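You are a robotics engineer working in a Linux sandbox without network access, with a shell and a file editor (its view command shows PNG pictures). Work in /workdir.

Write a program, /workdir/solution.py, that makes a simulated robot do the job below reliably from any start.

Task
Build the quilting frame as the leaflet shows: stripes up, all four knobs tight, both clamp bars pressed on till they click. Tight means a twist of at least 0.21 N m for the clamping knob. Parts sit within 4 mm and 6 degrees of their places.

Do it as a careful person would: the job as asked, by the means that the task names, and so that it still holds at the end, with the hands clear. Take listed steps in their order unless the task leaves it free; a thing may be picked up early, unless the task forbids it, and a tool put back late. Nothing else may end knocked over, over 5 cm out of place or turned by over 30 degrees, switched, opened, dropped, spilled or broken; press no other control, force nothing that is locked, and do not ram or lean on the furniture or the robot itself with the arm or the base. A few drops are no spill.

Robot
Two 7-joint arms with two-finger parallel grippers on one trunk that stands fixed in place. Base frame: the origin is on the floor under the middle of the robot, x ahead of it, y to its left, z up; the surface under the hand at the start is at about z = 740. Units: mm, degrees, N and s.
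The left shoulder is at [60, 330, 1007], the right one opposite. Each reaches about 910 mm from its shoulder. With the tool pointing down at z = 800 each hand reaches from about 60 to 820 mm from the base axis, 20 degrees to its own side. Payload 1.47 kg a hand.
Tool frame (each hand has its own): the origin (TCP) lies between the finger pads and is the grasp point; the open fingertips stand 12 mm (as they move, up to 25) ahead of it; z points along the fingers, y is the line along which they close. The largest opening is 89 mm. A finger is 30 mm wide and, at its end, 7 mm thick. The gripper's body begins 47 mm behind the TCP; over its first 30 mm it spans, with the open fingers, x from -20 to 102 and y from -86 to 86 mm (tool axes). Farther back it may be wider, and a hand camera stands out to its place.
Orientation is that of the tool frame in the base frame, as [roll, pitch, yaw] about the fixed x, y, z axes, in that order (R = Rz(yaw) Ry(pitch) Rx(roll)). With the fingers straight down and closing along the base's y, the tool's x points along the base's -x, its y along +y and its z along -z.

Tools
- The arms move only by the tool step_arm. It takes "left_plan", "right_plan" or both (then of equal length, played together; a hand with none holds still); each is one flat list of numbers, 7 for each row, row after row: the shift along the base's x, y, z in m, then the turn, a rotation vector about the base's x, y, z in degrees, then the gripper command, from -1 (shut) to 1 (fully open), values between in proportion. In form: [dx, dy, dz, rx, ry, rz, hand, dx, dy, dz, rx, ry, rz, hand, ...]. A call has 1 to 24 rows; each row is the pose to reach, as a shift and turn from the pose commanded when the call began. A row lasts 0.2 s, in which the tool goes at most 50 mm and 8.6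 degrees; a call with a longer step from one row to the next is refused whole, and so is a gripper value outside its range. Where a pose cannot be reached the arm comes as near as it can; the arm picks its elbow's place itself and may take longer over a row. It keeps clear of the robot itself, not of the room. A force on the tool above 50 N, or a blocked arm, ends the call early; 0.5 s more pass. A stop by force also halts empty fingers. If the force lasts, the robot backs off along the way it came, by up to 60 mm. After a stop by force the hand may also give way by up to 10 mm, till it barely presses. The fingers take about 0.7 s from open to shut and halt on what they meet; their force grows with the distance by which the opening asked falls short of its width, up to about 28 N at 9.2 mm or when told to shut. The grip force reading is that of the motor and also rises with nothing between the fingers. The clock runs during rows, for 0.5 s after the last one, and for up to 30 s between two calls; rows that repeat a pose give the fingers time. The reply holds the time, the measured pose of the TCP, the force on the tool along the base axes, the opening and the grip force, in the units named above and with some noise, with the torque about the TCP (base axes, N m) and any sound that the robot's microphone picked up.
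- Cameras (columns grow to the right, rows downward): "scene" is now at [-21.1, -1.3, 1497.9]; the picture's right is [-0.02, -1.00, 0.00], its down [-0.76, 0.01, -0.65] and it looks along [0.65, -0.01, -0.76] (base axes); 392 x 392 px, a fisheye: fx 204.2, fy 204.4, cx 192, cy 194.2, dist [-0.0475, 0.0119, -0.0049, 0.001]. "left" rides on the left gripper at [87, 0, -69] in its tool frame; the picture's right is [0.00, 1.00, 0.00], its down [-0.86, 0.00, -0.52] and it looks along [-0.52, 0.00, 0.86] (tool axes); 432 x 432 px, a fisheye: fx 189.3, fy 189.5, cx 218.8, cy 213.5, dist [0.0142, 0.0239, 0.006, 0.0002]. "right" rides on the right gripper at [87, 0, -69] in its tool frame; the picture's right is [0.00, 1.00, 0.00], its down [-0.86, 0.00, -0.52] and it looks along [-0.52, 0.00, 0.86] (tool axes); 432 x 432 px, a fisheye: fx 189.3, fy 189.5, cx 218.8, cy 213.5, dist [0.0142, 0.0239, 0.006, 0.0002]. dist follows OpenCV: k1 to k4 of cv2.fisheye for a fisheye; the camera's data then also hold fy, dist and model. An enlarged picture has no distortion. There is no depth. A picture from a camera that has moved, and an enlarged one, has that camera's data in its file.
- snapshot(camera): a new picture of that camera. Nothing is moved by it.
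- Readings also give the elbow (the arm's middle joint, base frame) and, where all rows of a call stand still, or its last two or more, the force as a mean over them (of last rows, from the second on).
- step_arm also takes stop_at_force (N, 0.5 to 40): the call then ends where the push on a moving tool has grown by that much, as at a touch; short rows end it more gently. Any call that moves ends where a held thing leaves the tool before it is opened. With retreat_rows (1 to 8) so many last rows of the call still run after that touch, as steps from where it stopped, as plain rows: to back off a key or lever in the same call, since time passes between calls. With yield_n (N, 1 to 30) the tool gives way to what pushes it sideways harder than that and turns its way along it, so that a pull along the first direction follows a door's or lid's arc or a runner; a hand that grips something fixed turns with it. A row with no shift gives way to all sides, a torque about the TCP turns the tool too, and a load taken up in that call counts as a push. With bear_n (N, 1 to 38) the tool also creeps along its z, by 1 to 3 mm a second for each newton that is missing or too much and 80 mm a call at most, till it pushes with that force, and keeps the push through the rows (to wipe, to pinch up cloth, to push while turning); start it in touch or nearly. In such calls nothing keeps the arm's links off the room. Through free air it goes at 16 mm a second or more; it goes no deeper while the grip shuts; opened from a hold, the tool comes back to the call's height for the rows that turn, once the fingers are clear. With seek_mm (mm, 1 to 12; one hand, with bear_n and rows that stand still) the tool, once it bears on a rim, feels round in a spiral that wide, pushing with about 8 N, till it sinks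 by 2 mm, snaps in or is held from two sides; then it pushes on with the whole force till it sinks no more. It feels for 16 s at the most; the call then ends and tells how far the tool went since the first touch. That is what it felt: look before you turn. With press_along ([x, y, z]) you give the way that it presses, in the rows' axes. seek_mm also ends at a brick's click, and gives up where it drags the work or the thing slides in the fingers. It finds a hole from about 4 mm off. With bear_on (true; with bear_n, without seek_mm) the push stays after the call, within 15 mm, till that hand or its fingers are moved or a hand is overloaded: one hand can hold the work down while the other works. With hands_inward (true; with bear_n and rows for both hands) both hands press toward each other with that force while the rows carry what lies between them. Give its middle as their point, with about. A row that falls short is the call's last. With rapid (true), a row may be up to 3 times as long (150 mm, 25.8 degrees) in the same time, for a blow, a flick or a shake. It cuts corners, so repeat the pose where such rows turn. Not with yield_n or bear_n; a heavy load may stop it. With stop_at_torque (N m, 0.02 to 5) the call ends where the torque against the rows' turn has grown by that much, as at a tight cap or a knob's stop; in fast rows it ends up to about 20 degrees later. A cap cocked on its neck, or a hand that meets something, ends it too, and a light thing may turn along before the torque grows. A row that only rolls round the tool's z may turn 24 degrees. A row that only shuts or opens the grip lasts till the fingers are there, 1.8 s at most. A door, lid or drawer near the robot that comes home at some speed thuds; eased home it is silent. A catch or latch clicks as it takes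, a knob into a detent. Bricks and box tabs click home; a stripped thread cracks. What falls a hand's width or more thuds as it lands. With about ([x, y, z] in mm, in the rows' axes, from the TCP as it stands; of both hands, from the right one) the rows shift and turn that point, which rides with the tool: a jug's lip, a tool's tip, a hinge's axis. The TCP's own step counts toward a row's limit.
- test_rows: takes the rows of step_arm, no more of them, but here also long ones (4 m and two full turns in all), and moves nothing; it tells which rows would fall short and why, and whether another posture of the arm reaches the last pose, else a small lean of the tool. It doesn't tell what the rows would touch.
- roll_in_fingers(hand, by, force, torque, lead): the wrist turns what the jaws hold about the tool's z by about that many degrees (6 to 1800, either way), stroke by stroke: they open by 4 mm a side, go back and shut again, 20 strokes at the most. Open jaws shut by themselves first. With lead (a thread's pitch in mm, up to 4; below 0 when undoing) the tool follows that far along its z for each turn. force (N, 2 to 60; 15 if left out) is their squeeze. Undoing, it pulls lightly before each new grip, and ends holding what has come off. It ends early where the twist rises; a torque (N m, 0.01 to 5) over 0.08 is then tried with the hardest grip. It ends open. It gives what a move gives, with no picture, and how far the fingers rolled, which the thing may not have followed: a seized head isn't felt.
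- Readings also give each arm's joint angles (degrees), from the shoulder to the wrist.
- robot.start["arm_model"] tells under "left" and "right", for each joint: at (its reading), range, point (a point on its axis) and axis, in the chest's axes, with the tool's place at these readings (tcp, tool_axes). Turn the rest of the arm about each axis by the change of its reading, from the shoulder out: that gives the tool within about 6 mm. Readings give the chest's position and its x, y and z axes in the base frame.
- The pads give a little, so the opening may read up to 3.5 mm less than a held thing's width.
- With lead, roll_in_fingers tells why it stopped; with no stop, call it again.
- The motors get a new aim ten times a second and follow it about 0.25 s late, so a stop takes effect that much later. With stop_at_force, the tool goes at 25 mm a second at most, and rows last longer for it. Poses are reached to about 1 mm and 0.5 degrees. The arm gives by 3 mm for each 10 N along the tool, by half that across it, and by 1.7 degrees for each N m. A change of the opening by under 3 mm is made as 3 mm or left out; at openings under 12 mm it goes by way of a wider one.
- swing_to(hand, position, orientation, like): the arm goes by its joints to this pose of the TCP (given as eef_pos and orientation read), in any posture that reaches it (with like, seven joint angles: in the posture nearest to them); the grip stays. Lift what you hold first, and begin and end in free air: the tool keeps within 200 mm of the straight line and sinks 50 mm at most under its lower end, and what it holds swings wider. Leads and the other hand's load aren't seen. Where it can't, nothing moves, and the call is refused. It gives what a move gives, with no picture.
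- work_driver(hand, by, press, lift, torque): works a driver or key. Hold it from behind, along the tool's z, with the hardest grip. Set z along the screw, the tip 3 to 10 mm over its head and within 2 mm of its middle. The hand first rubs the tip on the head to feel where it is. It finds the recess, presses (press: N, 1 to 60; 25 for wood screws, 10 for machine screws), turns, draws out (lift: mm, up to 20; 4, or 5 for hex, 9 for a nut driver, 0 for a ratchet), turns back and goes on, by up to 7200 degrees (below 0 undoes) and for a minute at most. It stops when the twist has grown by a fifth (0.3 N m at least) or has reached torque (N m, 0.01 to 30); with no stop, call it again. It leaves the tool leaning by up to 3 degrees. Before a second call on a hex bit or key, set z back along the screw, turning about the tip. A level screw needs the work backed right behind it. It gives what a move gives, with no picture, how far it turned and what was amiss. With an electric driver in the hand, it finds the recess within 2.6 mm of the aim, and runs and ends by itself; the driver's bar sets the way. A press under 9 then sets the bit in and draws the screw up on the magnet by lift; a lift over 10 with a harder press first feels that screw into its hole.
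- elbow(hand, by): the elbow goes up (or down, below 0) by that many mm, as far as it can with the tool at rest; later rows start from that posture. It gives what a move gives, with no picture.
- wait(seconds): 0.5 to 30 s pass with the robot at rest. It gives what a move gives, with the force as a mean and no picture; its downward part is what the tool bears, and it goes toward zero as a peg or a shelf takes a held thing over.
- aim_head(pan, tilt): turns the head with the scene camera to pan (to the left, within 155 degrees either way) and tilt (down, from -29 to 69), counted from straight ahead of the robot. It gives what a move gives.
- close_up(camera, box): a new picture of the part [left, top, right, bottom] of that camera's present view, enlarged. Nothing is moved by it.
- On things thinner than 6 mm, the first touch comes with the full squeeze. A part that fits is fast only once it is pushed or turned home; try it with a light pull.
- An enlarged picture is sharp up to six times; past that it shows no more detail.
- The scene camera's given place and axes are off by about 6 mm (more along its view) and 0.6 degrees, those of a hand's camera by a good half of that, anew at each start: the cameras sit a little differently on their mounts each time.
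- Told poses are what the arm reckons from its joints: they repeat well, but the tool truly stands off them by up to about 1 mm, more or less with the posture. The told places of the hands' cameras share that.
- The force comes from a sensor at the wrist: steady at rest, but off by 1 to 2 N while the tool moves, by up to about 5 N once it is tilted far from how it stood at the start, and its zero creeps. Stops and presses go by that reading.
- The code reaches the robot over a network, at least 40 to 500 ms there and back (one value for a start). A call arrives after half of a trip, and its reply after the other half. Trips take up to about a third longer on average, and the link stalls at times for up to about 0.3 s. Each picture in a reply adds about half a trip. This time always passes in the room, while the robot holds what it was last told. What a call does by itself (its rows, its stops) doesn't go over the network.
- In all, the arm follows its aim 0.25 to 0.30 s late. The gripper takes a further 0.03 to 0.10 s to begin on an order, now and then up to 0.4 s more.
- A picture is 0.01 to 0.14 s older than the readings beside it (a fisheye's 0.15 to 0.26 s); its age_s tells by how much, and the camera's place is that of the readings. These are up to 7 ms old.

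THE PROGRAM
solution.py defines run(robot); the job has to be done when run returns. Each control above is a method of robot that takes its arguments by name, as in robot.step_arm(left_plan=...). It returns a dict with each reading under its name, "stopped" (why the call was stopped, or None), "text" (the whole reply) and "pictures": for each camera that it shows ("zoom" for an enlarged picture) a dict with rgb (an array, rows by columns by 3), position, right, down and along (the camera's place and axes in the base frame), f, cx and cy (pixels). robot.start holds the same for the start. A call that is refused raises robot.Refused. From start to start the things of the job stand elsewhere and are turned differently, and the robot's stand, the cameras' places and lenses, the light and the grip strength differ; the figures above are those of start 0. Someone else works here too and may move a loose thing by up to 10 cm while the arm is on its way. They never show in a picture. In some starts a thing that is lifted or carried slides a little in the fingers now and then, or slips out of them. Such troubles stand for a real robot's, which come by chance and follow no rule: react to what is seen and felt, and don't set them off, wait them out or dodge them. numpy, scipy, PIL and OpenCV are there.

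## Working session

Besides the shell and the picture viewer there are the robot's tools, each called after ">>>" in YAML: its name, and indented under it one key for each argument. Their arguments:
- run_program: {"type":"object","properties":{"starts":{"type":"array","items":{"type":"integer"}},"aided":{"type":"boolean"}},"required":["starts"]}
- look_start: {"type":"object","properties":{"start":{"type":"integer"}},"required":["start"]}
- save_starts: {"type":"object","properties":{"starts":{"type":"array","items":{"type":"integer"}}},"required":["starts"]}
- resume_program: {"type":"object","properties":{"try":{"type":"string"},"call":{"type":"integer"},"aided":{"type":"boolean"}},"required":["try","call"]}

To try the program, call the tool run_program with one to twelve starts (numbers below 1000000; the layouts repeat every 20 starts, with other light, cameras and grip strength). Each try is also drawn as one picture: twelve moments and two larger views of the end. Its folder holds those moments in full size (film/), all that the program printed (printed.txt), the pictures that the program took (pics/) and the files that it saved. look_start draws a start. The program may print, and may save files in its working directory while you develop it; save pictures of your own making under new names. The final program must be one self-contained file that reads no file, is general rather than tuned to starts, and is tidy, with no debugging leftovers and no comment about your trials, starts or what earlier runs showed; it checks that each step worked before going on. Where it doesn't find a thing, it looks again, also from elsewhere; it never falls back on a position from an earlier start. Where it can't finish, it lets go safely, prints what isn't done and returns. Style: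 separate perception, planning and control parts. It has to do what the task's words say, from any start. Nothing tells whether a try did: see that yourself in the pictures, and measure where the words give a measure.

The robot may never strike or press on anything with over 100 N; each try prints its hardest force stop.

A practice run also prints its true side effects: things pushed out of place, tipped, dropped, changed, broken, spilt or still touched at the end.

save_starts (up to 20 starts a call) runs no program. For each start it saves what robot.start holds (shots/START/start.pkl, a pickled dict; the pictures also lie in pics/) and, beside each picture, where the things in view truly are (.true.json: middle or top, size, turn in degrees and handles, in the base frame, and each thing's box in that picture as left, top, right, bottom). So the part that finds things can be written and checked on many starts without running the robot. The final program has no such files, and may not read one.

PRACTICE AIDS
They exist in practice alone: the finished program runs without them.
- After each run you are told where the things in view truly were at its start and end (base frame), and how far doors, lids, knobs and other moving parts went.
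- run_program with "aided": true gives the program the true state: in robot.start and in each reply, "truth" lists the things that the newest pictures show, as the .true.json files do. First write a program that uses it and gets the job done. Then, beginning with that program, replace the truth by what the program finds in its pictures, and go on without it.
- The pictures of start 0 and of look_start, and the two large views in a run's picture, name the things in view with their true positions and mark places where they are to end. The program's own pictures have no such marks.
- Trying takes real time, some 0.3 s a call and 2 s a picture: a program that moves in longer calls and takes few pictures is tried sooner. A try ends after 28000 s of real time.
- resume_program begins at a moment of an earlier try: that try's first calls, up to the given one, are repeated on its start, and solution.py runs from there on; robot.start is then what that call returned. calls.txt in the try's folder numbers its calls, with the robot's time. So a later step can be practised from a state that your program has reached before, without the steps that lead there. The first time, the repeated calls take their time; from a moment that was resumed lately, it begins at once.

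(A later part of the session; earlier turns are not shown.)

>>> run_program:
  starts: [300,301,302,303,304,305,306,307,308,309]

```text
start 300: the program ran to its end; ended at 1362 s after 776 calls; force stops 0; side effects: none; picture: runs/035_start300/film.png
truly, at the start (base frame, mm): frame base middle [473.0, -178.0, 759.0], turned -90.0 degrees; frame leg middle [533.0, 12.0, 802.0], turned -90.0 degrees; frame leg middle [533.0, -368.0, 802.0], turned -90.0 degrees; frame leg middle [458.0, 12.0, 802.0], turned -90.0 degrees; frame leg middle [458.0, -368.0, 802.0], turned -90.0 degrees; short rail middle [512.0, 65.0, 754.0], turned -177.0 degrees; striped long rail middle [428.0, 132.0, 754.0], turned 0.0 degrees; short rail middle [482.0, -416.0, 754.0], turned -1.0 degrees; striped long rail middle [428.0, -488.0, 754.0], turned 0.0 degrees; clamping knob middle [308.0, 67.0, 756.0], turned 63.0 degrees; clamping knob middle [316.0, -164.0, 756.0], turned 20.0 degrees; clamping knob middle [292.0, -227.0, 756.0], turned -34.0 degrees; clamping knob middle [254.0, -299.0, 755.0], turned -85.0 degrees; clamp bar middle [546.0, 209.0, 759.0], turned 16.0 degrees; clamp bar middle [540.0, -563.0, 760.0], turned -173.0 degrees; red project board middle [428.0, -178.0, 744.0], turned -90.0 degrees
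truly, at the end (base frame, mm): frame base middle [474.0, -178.0, 759.0], turned -90.0 degrees; frame leg middle [546.0, -63.0, 808.0], turned -91.0 degrees; frame leg middle [546.0, -293.0, 808.0], turned -92.0 degrees; frame leg middle [402.0, -63.0, 808.0], turned -91.0 degrees; frame leg middle [402.0, -293.0, 808.0], turned -91.0 degrees; short rail middle [474.0, -63.0, 835.0], turned -180.0 degrees; striped long rail middle [546.0, -178.0, 847.0], turned 90.0 degrees; short rail middle [473.0, -294.0, 835.0], turned 0.0 degrees; striped long rail middle [401.0, -178.0, 847.0], turned 90.0 degrees; clamping knob middle [546.0, -63.0, 861.0], turned 150.0 degrees; clamping knob middle [402.0, -63.0, 861.0], turned -5.0 degrees; clamping knob middle [402.0, -293.0, 861.0], turned 43.0 degrees; clamping knob middle [546.0, -293.0, 861.0], turned 155.0 degrees; clamp bar middle [401.0, -178.0, 855.0], turned -90.0 degrees; clamp bar middle [546.0, -178.0, 855.0], turned -90.0 degrees; bar rest middle [448.0, -553.0, 755.0], turned -90.0 degrees
The quilting frame is built.

start 301: the program ran to its end; ended at 2017 s after 1422 calls; force stops 0; side effects: none; picture: runs/035_start301/film.png
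truly, at the start (base frame, mm): frame base middle [437.0, -65.0, 759.0], turned 87.0 degrees; frame leg middle [484.0, 104.0, 802.0], turned -91.0 degrees; frame leg middle [477.0, -276.0, 802.0], turned -91.0 degrees; frame leg middle [409.0, 105.0, 802.0], turned -91.0 degrees; frame leg middle [402.0, -274.0, 802.0], turned -91.0 degrees; short rail middle [420.0, 165.0, 754.0], turned -1.0 degrees; striped long rail middle [382.0, 226.0, 754.0], turned -1.0 degrees; short rail middle [411.0, -335.0, 754.0], turned -1.0 degrees; striped long rail middle [370.0, -394.0, 754.0], turned -1.0 degrees; clamping knob middle [275.0, -210.0, 756.0], turned 72.0 degrees; clamping knob middle [345.0, -263.0, 756.0], turned 126.0 degrees; clamping knob middle [231.0, 48.0, 756.0], turned 28.0 degrees; clamping knob middle [221.0, -151.0, 756.0], turned 59.0 degrees; clamp bar middle [463.0, 307.0, 763.0], turned -12.0 degrees; clamp bar middle [438.0, -490.0, 756.0], turned -24.0 degrees; red project board middle [376.0, -84.0, 744.0], turned -91.0 degrees
truly, at the end (base frame, mm): frame base middle [437.0, -65.0, 759.0], turned 87.0 degrees; frame leg middle [514.0, 46.0, 808.0], turned -93.0 degrees; frame leg middle [504.0, -183.0, 808.0], turned -93.0 degrees; frame leg middle [370.0, 53.0, 808.0], turned -93.0 degrees; frame leg middle [360.0, -177.0, 808.0], turned -93.0 degrees; short rail middle [420.0, 165.0, 754.0], turned -1.0 degrees; striped long rail middle [382.0, 226.0, 754.0], turned -1.0 degrees; short rail middle [442.0, 9.0, 776.0], turned -11.0 degrees; striped long rail middle [370.0, -394.0, 754.0], turned -1.0 degrees; clamping knob middle [275.0, -210.0, 756.0], turned 72.0 degrees; clamping knob middle [345.0, -263.0, 756.0], turned 126.0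 degrees; clamping knob middle [231.0, 48.0, 756.0], turned 28.0 degrees; clamping knob middle [221.0, -151.0, 756.0], turned 59.0 degrees; clamp bar middle [463.0, 307.0, 763.0], turned -12.0 degrees; clamp bar middle [438.0, -490.0, 756.0], turned -24.0 degrees; bar rest middle [389.0, -459.0, 755.0], turned -91.0 degrees
Setback: a short rail is not where it was.
Setback: a short rail is not where it was.
Setback: a short rail is not where it was.
Setback: a short rail is not where it was.
Setback: a short rail is not where it was.
Setback: a short rail is not where it was.
Setback: a short rail is not where it was.
Setback: a short rail is not where it was.
Setback: the short rail has left the fingers.
A fitted short rail is not seen in its place.
Setback: a short rail is not where it was.
Setback: a short rail is nowhere in view.
Setback: a short rail is not where it was.
Not done: 2 x short rail, 2 x long rail, 4 x knob, 2 x clamp bar

start 302: the program ran to its end; ended at 1244 s after 810 calls; force stops 0; side effects: none; picture: runs/035_start302/film.png
truly, at the start (base frame, mm): frame base middle [570.0, -126.0, 759.0], turned -90.0 degrees; frame leg middle [631.0, 64.0, 802.0], turned -90.0 degrees; frame leg middle [628.0, -316.0, 802.0], turned -90.0 degrees; frame leg middle [556.0, 64.0, 802.0], turned -90.0 degrees; frame leg middle [553.0, -316.0, 802.0], turned -90.0 degrees; short rail middle [566.0, 124.0, 754.0], turned 0.0 degrees; striped long rail middle [527.0, 184.0, 754.0], turned 0.0 degrees; short rail middle [563.0, -376.0, 754.0], turned 0.0 degrees; striped long rail middle [522.0, -436.0, 754.0], turned 0.0 degrees; clamping knob middle [429.0, -136.0, 756.0], turned 176.0 degrees; clamping knob middle [413.0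, -28.0, 756.0], turned 11.0 degrees; clamping knob middle [409.0, 47.0, 756.0], turned -16.0 degrees; clamping knob middle [376.0, -299.0, 756.0], turned 42.0 degrees; clamp bar middle [593.0, 272.0, 760.0], turned 151.0 degrees; clamp bar middle [489.0, -506.0, 764.0], turned 11.0 degrees; red project board middle [525.0, -126.0, 744.0], turned -90.0 degrees
truly, at the end (base frame, mm): frame base middle [570.0, -125.0, 759.0], turned -91.0 degrees; frame leg middle [643.0, -11.0, 808.0], turned -92.0 degrees; frame leg middle [640.0, -241.0, 808.0], turned -92.0 degrees; frame leg middle [499.0, -10.0, 808.0], turned -92.0 degrees; frame leg middle [496.0, -240.0, 808.0], turned -92.0 degrees; short rail middle [571.0, -11.0, 835.0], turned 0.0 degrees; striped long rail middle [498.0, -125.0, 847.0], turned -91.0 degrees; short rail middle [568.0, -240.0, 835.0], turned 0.0 degrees; striped long rail middle [641.0, -127.0, 847.0], turned 89.0 degrees; clamping knob middle [640.0, -241.0, 861.0], turned 156.0 degrees; clamping knob middle [499.0, -10.0, 861.0], turned -14.0 degrees; clamping knob middle [643.0, -11.0, 861.0], turned 142.0 degrees; clamping knob middle [496.0, -240.0, 861.0], turned 174.0 degrees; clamp bar middle [498.0, -125.0, 855.0], turned 89.0 degrees; clamp bar middle [641.0, -127.0, 855.0], turned 89.0 degrees; bar rest middle [542.0, -501.0, 755.0], turned -90.0 degrees
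Setback: a short rail is not where it was.
The quilting frame is built.

start 303: the program ran to its end; ended at 1396 s after 838 calls; force stops 0; side effects: none; picture: runs/035_start303/film.png
truly, at the start (base frame, mm): frame base middle [570.0, 14.0, 759.0], turned -88.0 degrees; frame leg middle [624.0, 206.0, 802.0], turned -88.0 degrees; frame leg middle [635.0, -174.0, 802.0], turned -88.0 degrees; frame leg middle [549.0, 203.0, 802.0], turned -88.0 degrees; frame leg middle [560.0, -176.0, 802.0], turned -88.0 degrees; short rail middle [558.0, 264.0, 754.0], turned 2.0 degrees; striped long rail middle [516.0, 323.0, 754.0], turned 2.0 degrees; short rail middle [572.0, -236.0, 754.0], turned 2.0 degrees; striped long rail middle [533.0, -297.0, 754.0], turned 2.0 degrees; clamping knob middle [391.0, 216.0, 756.0], turned -127.0 degrees; clamping knob middle [384.0, 6.0, 756.0], turned -78.0 degrees; clamping knob middle [406.0, 114.0, 756.0], turned -6.0 degrees; clamping knob middle [389.0, 60.0, 756.0], turned 71.0 degrees; clamp bar middle [560.0, 419.0, 756.0], turned -139.0 degrees; clamp bar middle [483.0, -418.0, 750.0], turned 176.0 degrees; red project board middle [525.0, 13.0, 744.0], turned -88.0 degrees
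truly, at the end (base frame, mm): frame base middle [570.0, 15.0, 759.0], turned -89.0 degrees; frame leg middle [639.0, 132.0, 808.0], turned -90.0 degrees; frame leg middle [644.0, -98.0, 808.0], turned -89.0 degrees; frame leg middle [495.0, 128.0, 808.0], turned -90.0 degrees; frame leg middle [501.0, -101.0, 808.0], turned -89.0 degrees; short rail middle [567.0, 130.0, 835.0], turned 1.0 degrees; striped long rail middle [642.0, 17.0, 847.0], turned -89.0 degrees; short rail middle [573.0, -100.0, 835.0], turned 1.0 degrees; striped long rail middle [499.0, 14.0, 847.0], turned 92.0 degrees; clamping knob middle [640.0, 132.0, 861.0], turned -13.0 degrees; clamping knob middle [501.0, -101.0, 861.0], turned 23.0 degrees; clamping knob middle [495.0, 128.0, 861.0], turned 37.0 degrees; clamping knob middle [644.0, -98.0, 861.0], turned 153.0 degrees; clamp bar middle [642.0, 17.0, 855.0], turned 91.0 degrees; clamp bar middle [499.0, 14.0, 855.0], turned 92.0 degrees; bar rest middle [534.0, 388.0, 755.0], turned -88.0 degrees
The quilting frame is built.

start 304: the program ran to its end; ended at 1379 s after 856 calls; force stops 0; side effects: none; picture: runs/035_start304/film.png
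truly, at the start (base frame, mm): frame base middle [412.0, -54.0, 759.0], turned -90.0 degrees; frame leg middle [472.0, 136.0, 802.0], turned -90.0 degrees; frame leg middle [472.0, -244.0, 802.0], turned -90.0 degrees; frame leg middle [397.0, 136.0, 802.0], turned -90.0 degrees; frame leg middle [397.0, -244.0, 802.0], turned -90.0 degrees; short rail middle [407.0, 196.0, 754.0], turned 0.0 degrees; striped long rail middle [252.0, 292.0, 754.0], turned 89.0 degrees; short rail middle [407.0, -304.0, 754.0], turned 0.0 degrees; striped long rail middle [367.0, -364.0, 754.0], turned 0.0 degrees; clamping knob middle [302.0, 144.0, 756.0], turned 13.0 degrees; clamping knob middle [346.0, -260.0, 756.0], turned -93.0 degrees; clamping knob middle [217.0, 107.0, 756.0], turned -63.0 degrees; clamping knob middle [284.0, -37.0, 756.0], turned 162.0 degrees; clamp bar middle [380.0, 346.0, 756.0], turned -151.0 degrees; clamp bar middle [297.0, -419.0, 763.0], turned 6.0 degrees; quilting frame leaflet middle [673.0, -61.0, 873.0], turned -98.0 degrees
truly, at the end (base frame, mm): frame base middle [412.0, -53.0, 759.0], turned -90.0 degrees; frame leg middle [485.0, 61.0, 808.0], turned -92.0 degrees; frame leg middle [484.0, -169.0, 808.0], turned -92.0 degrees; frame leg middle [341.0, 62.0, 808.0], turned -92.0 degrees; frame leg middle [340.0, -168.0, 808.0], turned -91.0 degrees; short rail middle [412.0, 62.0, 835.0], turned 0.0 degrees; striped long rail middle [340.0, -53.0, 847.0], turned 90.0 degrees; short rail middle [411.0, -169.0, 835.0], turned 0.0 degrees; striped long rail middle [484.0, -53.0, 847.0], turned 90.0 degrees; clamping knob middle [485.0, 61.0, 861.0], turned -165.0 degrees; clamping knob middle [484.0, -169.0, 861.0], turned 127.0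 degrees; clamping knob middle [341.0, 62.0, 861.0], turned 31.0 degrees; clamping knob middle [340.0, -168.0, 861.0], turned 135.0 degrees; clamp bar middle [484.0, -53.0, 855.0], turned 90.0 degrees; clamp bar middle [340.0, -53.0, 855.0], turned 90.0 degrees; bar rest middle [387.0, -429.0, 755.0], turned -90.0 degrees
Setback: the clamp bar has left the fingers.
The quilting frame is built.

start 305: the program ran to its end; ended at 1272 s after 864 calls; force stops 0; side effects: none; picture: runs/035_start305/film.png
truly, at the start (base frame, mm): frame base middle [518.0, -37.0, 759.0], turned -89.0 degrees; frame leg middle [576.0, 153.0, 802.0], turned -89.0 degrees; frame leg middle [580.0, -227.0, 802.0], turned -89.0 degrees; frame leg middle [501.0, 152.0, 802.0], turned -89.0 degrees; frame leg middle [505.0, -228.0, 802.0], turned -89.0 degrees; short rail middle [566.0, 221.0, 754.0], turned 175.0 degrees; striped long rail middle [470.0, 272.0, 754.0], turned 1.0 degrees; short rail middle [516.0, -287.0, 754.0], turned 1.0 degrees; striped long rail middle [542.0, -336.0, 754.0], turned -177.0 degrees; clamping knob middle [307.0, -117.0, 753.0], turned -69.0 degrees; clamping knob middle [376.0, -47.0, 756.0], turned 151.0 degrees; clamping knob middle [322.0, -51.0, 756.0], turned -90.0 degrees; clamping knob middle [334.0, -229.0, 756.0], turned -169.0 degrees; clamp bar middle [489.0, 370.0, 756.0], turned 161.0 degrees; clamp bar middle [501.0, -458.0, 751.0], turned 177.0 degrees; red project board middle [473.0, -38.0, 744.0], turned -89.0 degrees
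truly, at the end (base frame, mm): frame base middle [519.0, -38.0, 759.0], turned -89.0 degrees; frame leg middle [590.0, 78.0, 808.0], turned -90.0 degrees; frame leg middle [593.0, -152.0, 808.0], turned -90.0 degrees; frame leg middle [446.0, 76.0, 808.0], turned -90.0 degrees; frame leg middle [449.0, -153.0, 808.0], turned -90.0 degrees; short rail middle [517.0, 77.0, 835.0], turned -179.0 degrees; striped long rail middle [447.0, -39.0, 847.0], turned -89.0 degrees; short rail middle [521.0, -152.0, 835.0], turned 1.0 degrees; striped long rail middle [591.0, -37.0, 847.0], turned -89.0 degrees; clamping knob middle [449.0, -153.0, 861.0], turned 115.0 degrees; clamping knob middle [590.0, 78.0, 861.0], turned 36.0 degrees; clamping knob middle [446.0, 76.0, 861.0], turned 55.0 degrees; clamping knob middle [593.0, -152.0, 861.0], turned -41.0 degrees; clamp bar middle [447.0, -39.0, 855.0], turned 91.0 degrees; clamp bar middle [591.0, -37.0, 855.0], turned 91.0 degrees; bar rest middle [489.0, 337.0, 755.0], turned -89.0 degrees
The quilting frame is built.

start 306: the program ran to its end; ended at 1131 s after 776 calls; force stops 0; side effects: none; picture: runs/035_start306/film.png
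truly, at the start (base frame, mm): frame base middle [475.0, 24.0, 759.0], turned -90.0 degrees; frame leg middle [536.0, 213.0, 802.0], turned -90.0 degrees; frame leg middle [534.0, -167.0, 802.0], turned -90.0 degrees; frame leg middle [461.0, 214.0, 802.0], turned -90.0 degrees; frame leg middle [459.0, -166.0, 802.0], turned -90.0 degrees; short rail middle [461.0, 302.0, 754.0], turned -18.0 degrees; striped long rail middle [269.0, 206.0, 751.0], turned -90.0 degrees; short rail middle [469.0, -226.0, 754.0], turned 0.0 degrees; striped long rail middle [429.0, -286.0, 754.0], turned 0.0 degrees; clamping knob middle [339.0, 113.0, 756.0], turned -115.0 degrees; clamping knob middle [320.0, 207.0, 756.0], turned -21.0 degrees; clamping knob middle [324.0, 54.0, 756.0], turned -173.0 degrees; clamping knob middle [288.0, -75.0, 756.0], turned 47.0 degrees; clamp bar middle [346.0, 402.0, 762.0], turned -157.0 degrees; clamp bar middle [394.0, -388.0, 756.0], turned 26.0 degrees; red project board middle [430.0, 24.0, 744.0], turned -90.0 degrees
truly, at the end (base frame, mm): frame base middle [475.0, 24.0, 759.0], turned -90.0 degrees; frame leg middle [548.0, 138.0, 808.0], turned -92.0 degrees; frame leg middle [546.0, -92.0, 808.0], turned -92.0 degrees; frame leg middle [404.0, 139.0, 808.0], turned -92.0 degrees; frame leg middle [402.0, -90.0, 808.0], turned -92.0 degrees; short rail middle [476.0, 139.0, 835.0], turned 0.0 degrees; striped long rail middle [403.0, 24.0, 847.0], turned -91.0 degrees; short rail middle [474.0, -90.0, 835.0], turned 0.0 degrees; striped long rail middle [547.0, 23.0, 847.0], turned 89.0 degrees; clamping knob middle [548.0, 138.0, 861.0], turned 157.0 degrees; clamping knob middle [404.0, 139.0, 861.0], turned 81.0 degrees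; clamping knob middle [546.0, -92.0, 861.0], turned -162.0 degrees; clamping knob middle [402.0, -90.0, 861.0], turned 157.0 degrees; clamp bar middle [403.0, 24.0, 855.0], turned 89.0 degrees; clamp bar middle [547.0, 23.0, 855.0], turned 89.0 degrees; bar rest middle [452.0, 399.0, 755.0], turned -90.0 degrees
The quilting frame is built.

start 307: the program ran to its end; ended at 1259 s after 826 calls; force stops 0; side effects: none; picture: runs/035_start307/film.png
truly, at the start (base frame, mm): frame base middle [573.0, -28.0, 759.0], turned -90.0 degrees; frame leg middle [633.0, 162.0, 802.0], turned -90.0 degrees; frame leg middle [633.0, -218.0, 802.0], turned -90.0 degrees; frame leg middle [558.0, 162.0, 802.0], turned -90.0 degrees; frame leg middle [558.0, -218.0, 802.0], turned -90.0 degrees; short rail middle [424.0, 206.0, 754.0], turned -2.0 degrees; striped long rail middle [528.0, 282.0, 754.0], turned 0.0 degrees; short rail middle [568.0, -278.0, 754.0], turned 0.0 degrees; striped long rail middle [672.0, -329.0, 754.0], turned 176.0 degrees; clamping knob middle [599.0, 216.0, 756.0], turned 133.0 degrees; clamping knob middle [380.0, -192.0, 756.0], turned 34.0 degrees; clamping knob middle [399.0, 7.0, 756.0], turned -19.0 degrees; clamping knob middle [507.0, -209.0, 756.0], turned -17.0 degrees; clamp bar middle [476.0, 397.0, 757.0], turned 51.0 degrees; clamp bar middle [518.0, -458.0, 754.0], turned 27.0 degrees; red project board middle [528.0, -28.0, 744.0], turned -90.0 degrees
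truly, at the end (base frame, mm): frame base middle [575.0, -27.0, 759.0], turned -91.0 degrees; frame leg middle [649.0, 86.0, 808.0], turned -92.0 degrees; frame leg middle [645.0, -143.0, 808.0], turned -93.0 degrees; frame leg middle [505.0, 89.0, 808.0], turned -92.0 degrees; frame leg middle [501.0, -141.0, 808.0], turned -92.0 degrees; short rail middle [577.0, 87.0, 835.0], turned -1.0 degrees; striped long rail middle [503.0, -27.0, 847.0], turned -91.0 degrees; short rail middle [573.0, -141.0, 835.0], turned -1.0 degrees; striped long rail middle [647.0, -29.0, 847.0], turned -91.0 degrees; clamping knob middle [649.0, 86.0, 861.0], turned -110.0 degrees; clamping knob middle [501.0, -141.0, 861.0], turned 124.0 degrees; clamping knob middle [505.0, 89.0, 861.0], turned 134.0 degrees; clamping knob middle [645.0, -143.0, 861.0], turned 165.0 degrees; clamp bar middle [647.0, -29.0, 855.0], turned 89.0 degrees; clamp bar middle [503.0, -27.0, 855.0], turned 89.0 degrees; bar rest middle [548.0, 347.0, 755.0], turned -90.0 degrees
The quilting frame is built.

start 308: the program ran to its end; ended at 1302 s after 890 calls; force stops 0; side effects: none; picture: runs/035_start308/film.png
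truly, at the start (base frame, mm): frame base middle [527.0, -23.0, 759.0], turned -90.0 degrees; frame leg middle [586.0, 168.0, 802.0], turned -90.0 degrees; frame leg middle [588.0, -212.0, 802.0], turned -90.0 degrees; frame leg middle [511.0, 167.0, 802.0], turned -90.0 degrees; frame leg middle [513.0, -213.0, 802.0], turned -90.0 degrees; short rail middle [521.0, 227.0, 754.0], turned 0.0 degrees; striped long rail middle [481.0, 287.0, 754.0], turned 0.0 degrees; short rail middle [524.0, -273.0, 754.0], turned 0.0 degrees; striped long rail middle [484.0, -333.0, 754.0], turned 0.0 degrees; clamping knob middle [332.0, -249.0, 756.0], turned -26.0 degrees; clamping knob middle [376.0, -120.0, 756.0], turned -34.0 degrees; clamping knob middle [385.0, 89.0, 756.0], turned -130.0 degrees; clamping knob middle [418.0, -202.0, 756.0], turned -79.0 degrees; clamp bar middle [561.0, 392.0, 754.0], turned 156.0 degrees; clamp bar middle [456.0, -470.0, 750.0], turned 165.0 degrees; bar rest middle [504.0, -398.0, 755.0], turned -90.0 degrees
truly, at the end (base frame, mm): frame base middle [529.0, -23.0, 759.0], turned -90.0 degrees; frame leg middle [601.0, 92.0, 808.0], turned -91.0 degrees; frame leg middle [601.0, -138.0, 808.0], turned -91.0 degrees; frame leg middle [457.0, 92.0, 808.0], turned -91.0 degrees; frame leg middle [458.0, -138.0, 808.0], turned -90.0 degrees; short rail middle [528.0, 93.0, 835.0], turned 0.0 degrees; striped long rail middle [457.0, -23.0, 847.0], turned -90.0 degrees; short rail middle [529.0, -139.0, 835.0], turned 0.0 degrees; striped long rail middle [601.0, -24.0, 847.0], turned 90.0 degrees; clamping knob middle [458.0, -138.0, 861.0], turned 109.0 degrees; clamping knob middle [601.0, 92.0, 861.0], turned -150.0 degrees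; clamping knob middle [457.0, 92.0, 861.0], turned 120.0 degrees; clamping knob middle [601.0, -138.0, 861.0], turned 161.0 degrees; clamp bar middle [457.0, -23.0, 855.0], turned 90.0 degrees; clamp bar middle [601.0, -24.0, 855.0], turned 90.0 degrees; bar rest middle [501.0, 352.0, 755.0], turned -90.0 degrees
Setback: the long rail has left the fingers.
The quilting frame is built.

start 309: the program ran to its end; ended at 1516 s after 938 calls; force stops 0; side effects: none; picture: runs/035_start309/film.png
truly, at the start (base frame, mm): frame base middle [516.0, -103.0, 759.0], turned -92.0 degrees; frame leg middle [581.0, 86.0, 802.0], turned -92.0 degrees; frame leg middle [571.0, -294.0, 802.0], turned -92.0 degrees; frame leg middle [506.0, 88.0, 802.0], turned -92.0 degrees; frame leg middle [496.0, -292.0, 802.0], turned -92.0 degrees; short rail middle [518.0, 147.0, 754.0], turned -2.0 degrees; striped long rail middle [480.0, 208.0, 754.0], turned -2.0 degrees; short rail middle [505.0, -352.0, 754.0], turned -2.0 degrees; striped long rail middle [463.0, -411.0, 754.0], turned -2.0 degrees; clamping knob middle [325.0, -6.0, 756.0], turned 43.0 degrees; clamping knob middle [330.0, 90.0, 756.0], turned -14.0 degrees; clamping knob middle [414.0, -304.0, 756.0], turned 133.0 degrees; clamping knob middle [324.0, -207.0, 756.0], turned 31.0 degrees; clamp bar middle [537.0, 327.0, 750.0], turned 16.0 degrees; clamp bar middle [459.0, -543.0, 748.0], turned -164.0 degrees; bar rest middle [501.0, 273.0, 755.0], turned -92.0 degrees
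truly, at the end (base frame, mm): frame base middle [516.0, -103.0, 759.0], turned -92.0 degrees; frame leg middle [592.0, 10.0, 808.0], turned -94.0 degrees; frame leg middle [584.0, -220.0, 808.0], turned -93.0 degrees; frame leg middle [448.0, 15.0, 808.0], turned -93.0 degrees; frame leg middle [440.0, -215.0, 808.0], turned -93.0 degrees; short rail middle [519.0, 12.0, 835.0], turned -1.0 degrees; striped long rail middle [444.0, -100.0, 847.0], turned -92.0 degrees; short rail middle [513.0, -217.0, 835.0], turned -2.0 degrees; striped long rail middle [588.0, -106.0, 847.0], turned 88.0 degrees; clamping knob middle [448.0, 15.0, 861.0], turned 164.0 degrees; clamping knob middle [592.0, 10.0, 861.0], turned 113.0 degrees; clamping knob middle [584.0, -220.0, 861.0], turned -112.0 degrees; clamping knob middle [440.0, -215.0, 861.0], turned 142.0 degrees; clamp bar middle [444.0, -100.0, 855.0], turned -92.0 degrees; clamp bar middle [588.0, -106.0, 855.0], turned 88.0 degrees; bar rest middle [481.0, -477.0, 755.0], turned -92.0 degrees
Setback: the long rail has left the fingers.
Setback: the clamp bar has left the fingers.
The quilting frame is built.
```

View /workdir/runs/035_start301/film.png

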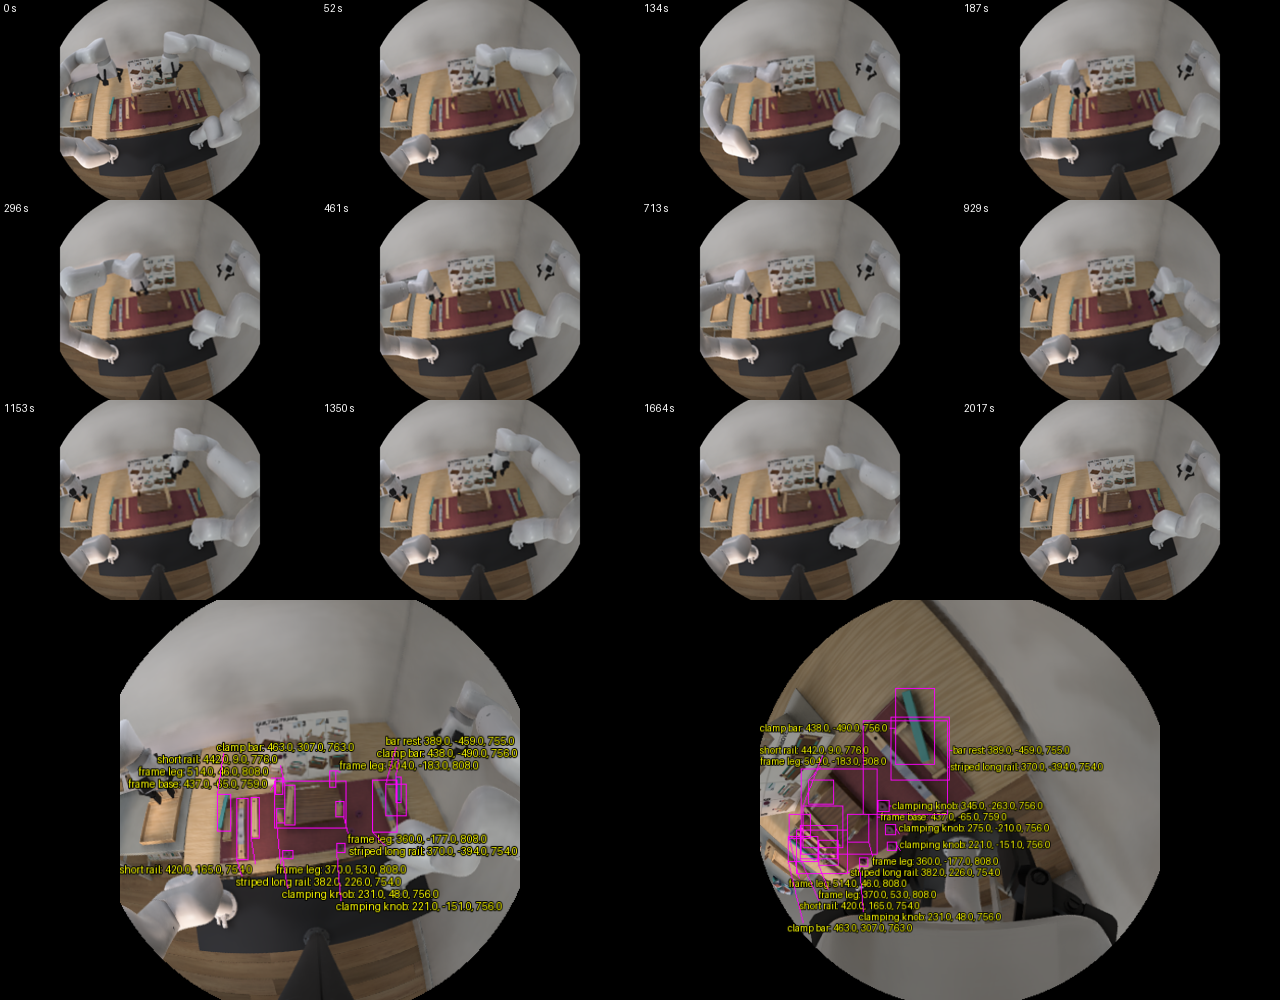

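```bash
cd /workdir && cat runs/035_start301/printed.txt; wc -l runs/035_start301/calls.txt; ls runs/035_start301/pics | wc -l; head -5 runs/035_start301/calls.txt | cut -c1-220; cat dev/sheet.py; cat tr.sh; cat mk.sh; wc -l src/*.py
```

```text
Setback: a short rail is not where it was.
Setback: a short rail is not where it was.
Setback: a short rail is not where it was.
Setback: a short rail is not where it was.
Setback: a short rail is not where it was.
Setback: a short rail is not where it was.
Setback: a short rail is not where it was.
Setback: a short rail is not where it was.
Setback: the short rail has left the fingers.
A fitted short rail is not seen in its place.
Setback: a short rail is not where it was.
Setback: a short rail is nowhere in view.
Setback: a short rail is not where it was.
Not done: 2 x short rail, 2 x long rail, 4 x knob, 2 x clamp bar
1422 runs/035_start301/calls.txt
856
1 0.1 s snapshot
2 0.7 s snapshot
3 7.1 s swing_to
4 9.8 s swing_to
5 10.0 s test_rows
import sys, json, glob, os, numpy as np, cv2
run, a, b = sys.argv[1], int(sys.argv[2]), int(sys.argv[3])
size = int(sys.argv[4]) if len(sys.argv) > 4 else 256
fs = [f for f in sorted(glob.glob(f'/workdir/runs/{run}/pics/*.png'), key=lambda f: int(os.path.basename(f).split('_')[0])) if a <= int(os.path.basename(f).split('_')[0]) <= b]
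ims = []
for f in fs:
    im = cv2.resize(cv2.imread(f), (size, size)); j = json.load(open(f[:-3] + 'json'))
    cv2.putText(im, os.path.basename(f)[:-4], (2, 12), 0, 0.45, (0, 255, 255), 1)
    cv2.putText(im, str(np.round(j['position']).astype(int)), (2, size - 4), 0, 0.45, (0, 255, 255), 1)
    ims.append(im)
n = 1536 // size
while len(ims) % n: ims.append(0 * ims[0])
cv2.imwrite('/workdir/m0.png', np.vstack([np.hstack(ims[i:i + n]) for i in range(0, len(ims), n)]))
print(len(fs))
#!/bin/bash
# tr.sh RUN from to : trace without the routine lines
awk -F'[# ]' -v a=${2:-0} -v b=${3:-99999} '$2>=a && $2<=b' runs/$1/trace.txt | grep -vE "roll -?(2[6-9][0-9]|3[0-9][0-9]) twist -?0\.0|stop_at_torque': 0.15.*op [0-9.]+ $|grip 44 -> 4[345]|grip 0 -> (29|30|31)\.. at \[.* 88[2-5]\.|sight_seat \[" | sed -E "s/truetilt/tt/; s/stopped in row ([0-9]+) \((left|right) hand\): /STOP\1 /; s/; the commanded pose.*//; s/\{'stop_at_force': ([0-9.]+)\}/feel\1/; s/\{'stop_at_torque': ([0-9.]+)\}/tq\1/; s/ +/ /g" | cut -c1-${4:-170}
#!/bin/bash
cd /workdir; cat src/a_geometry.py src/b_perception.py src/c_planning.py src/d_control.py "$@" > solution.py; python3 -m py_compile solution.py && wc -l solution.py
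   344 src/a_geometry.py
   514 src/b_perception.py
   487 src/c_planning.py
   745 src/d_control.py
  2090 total
```

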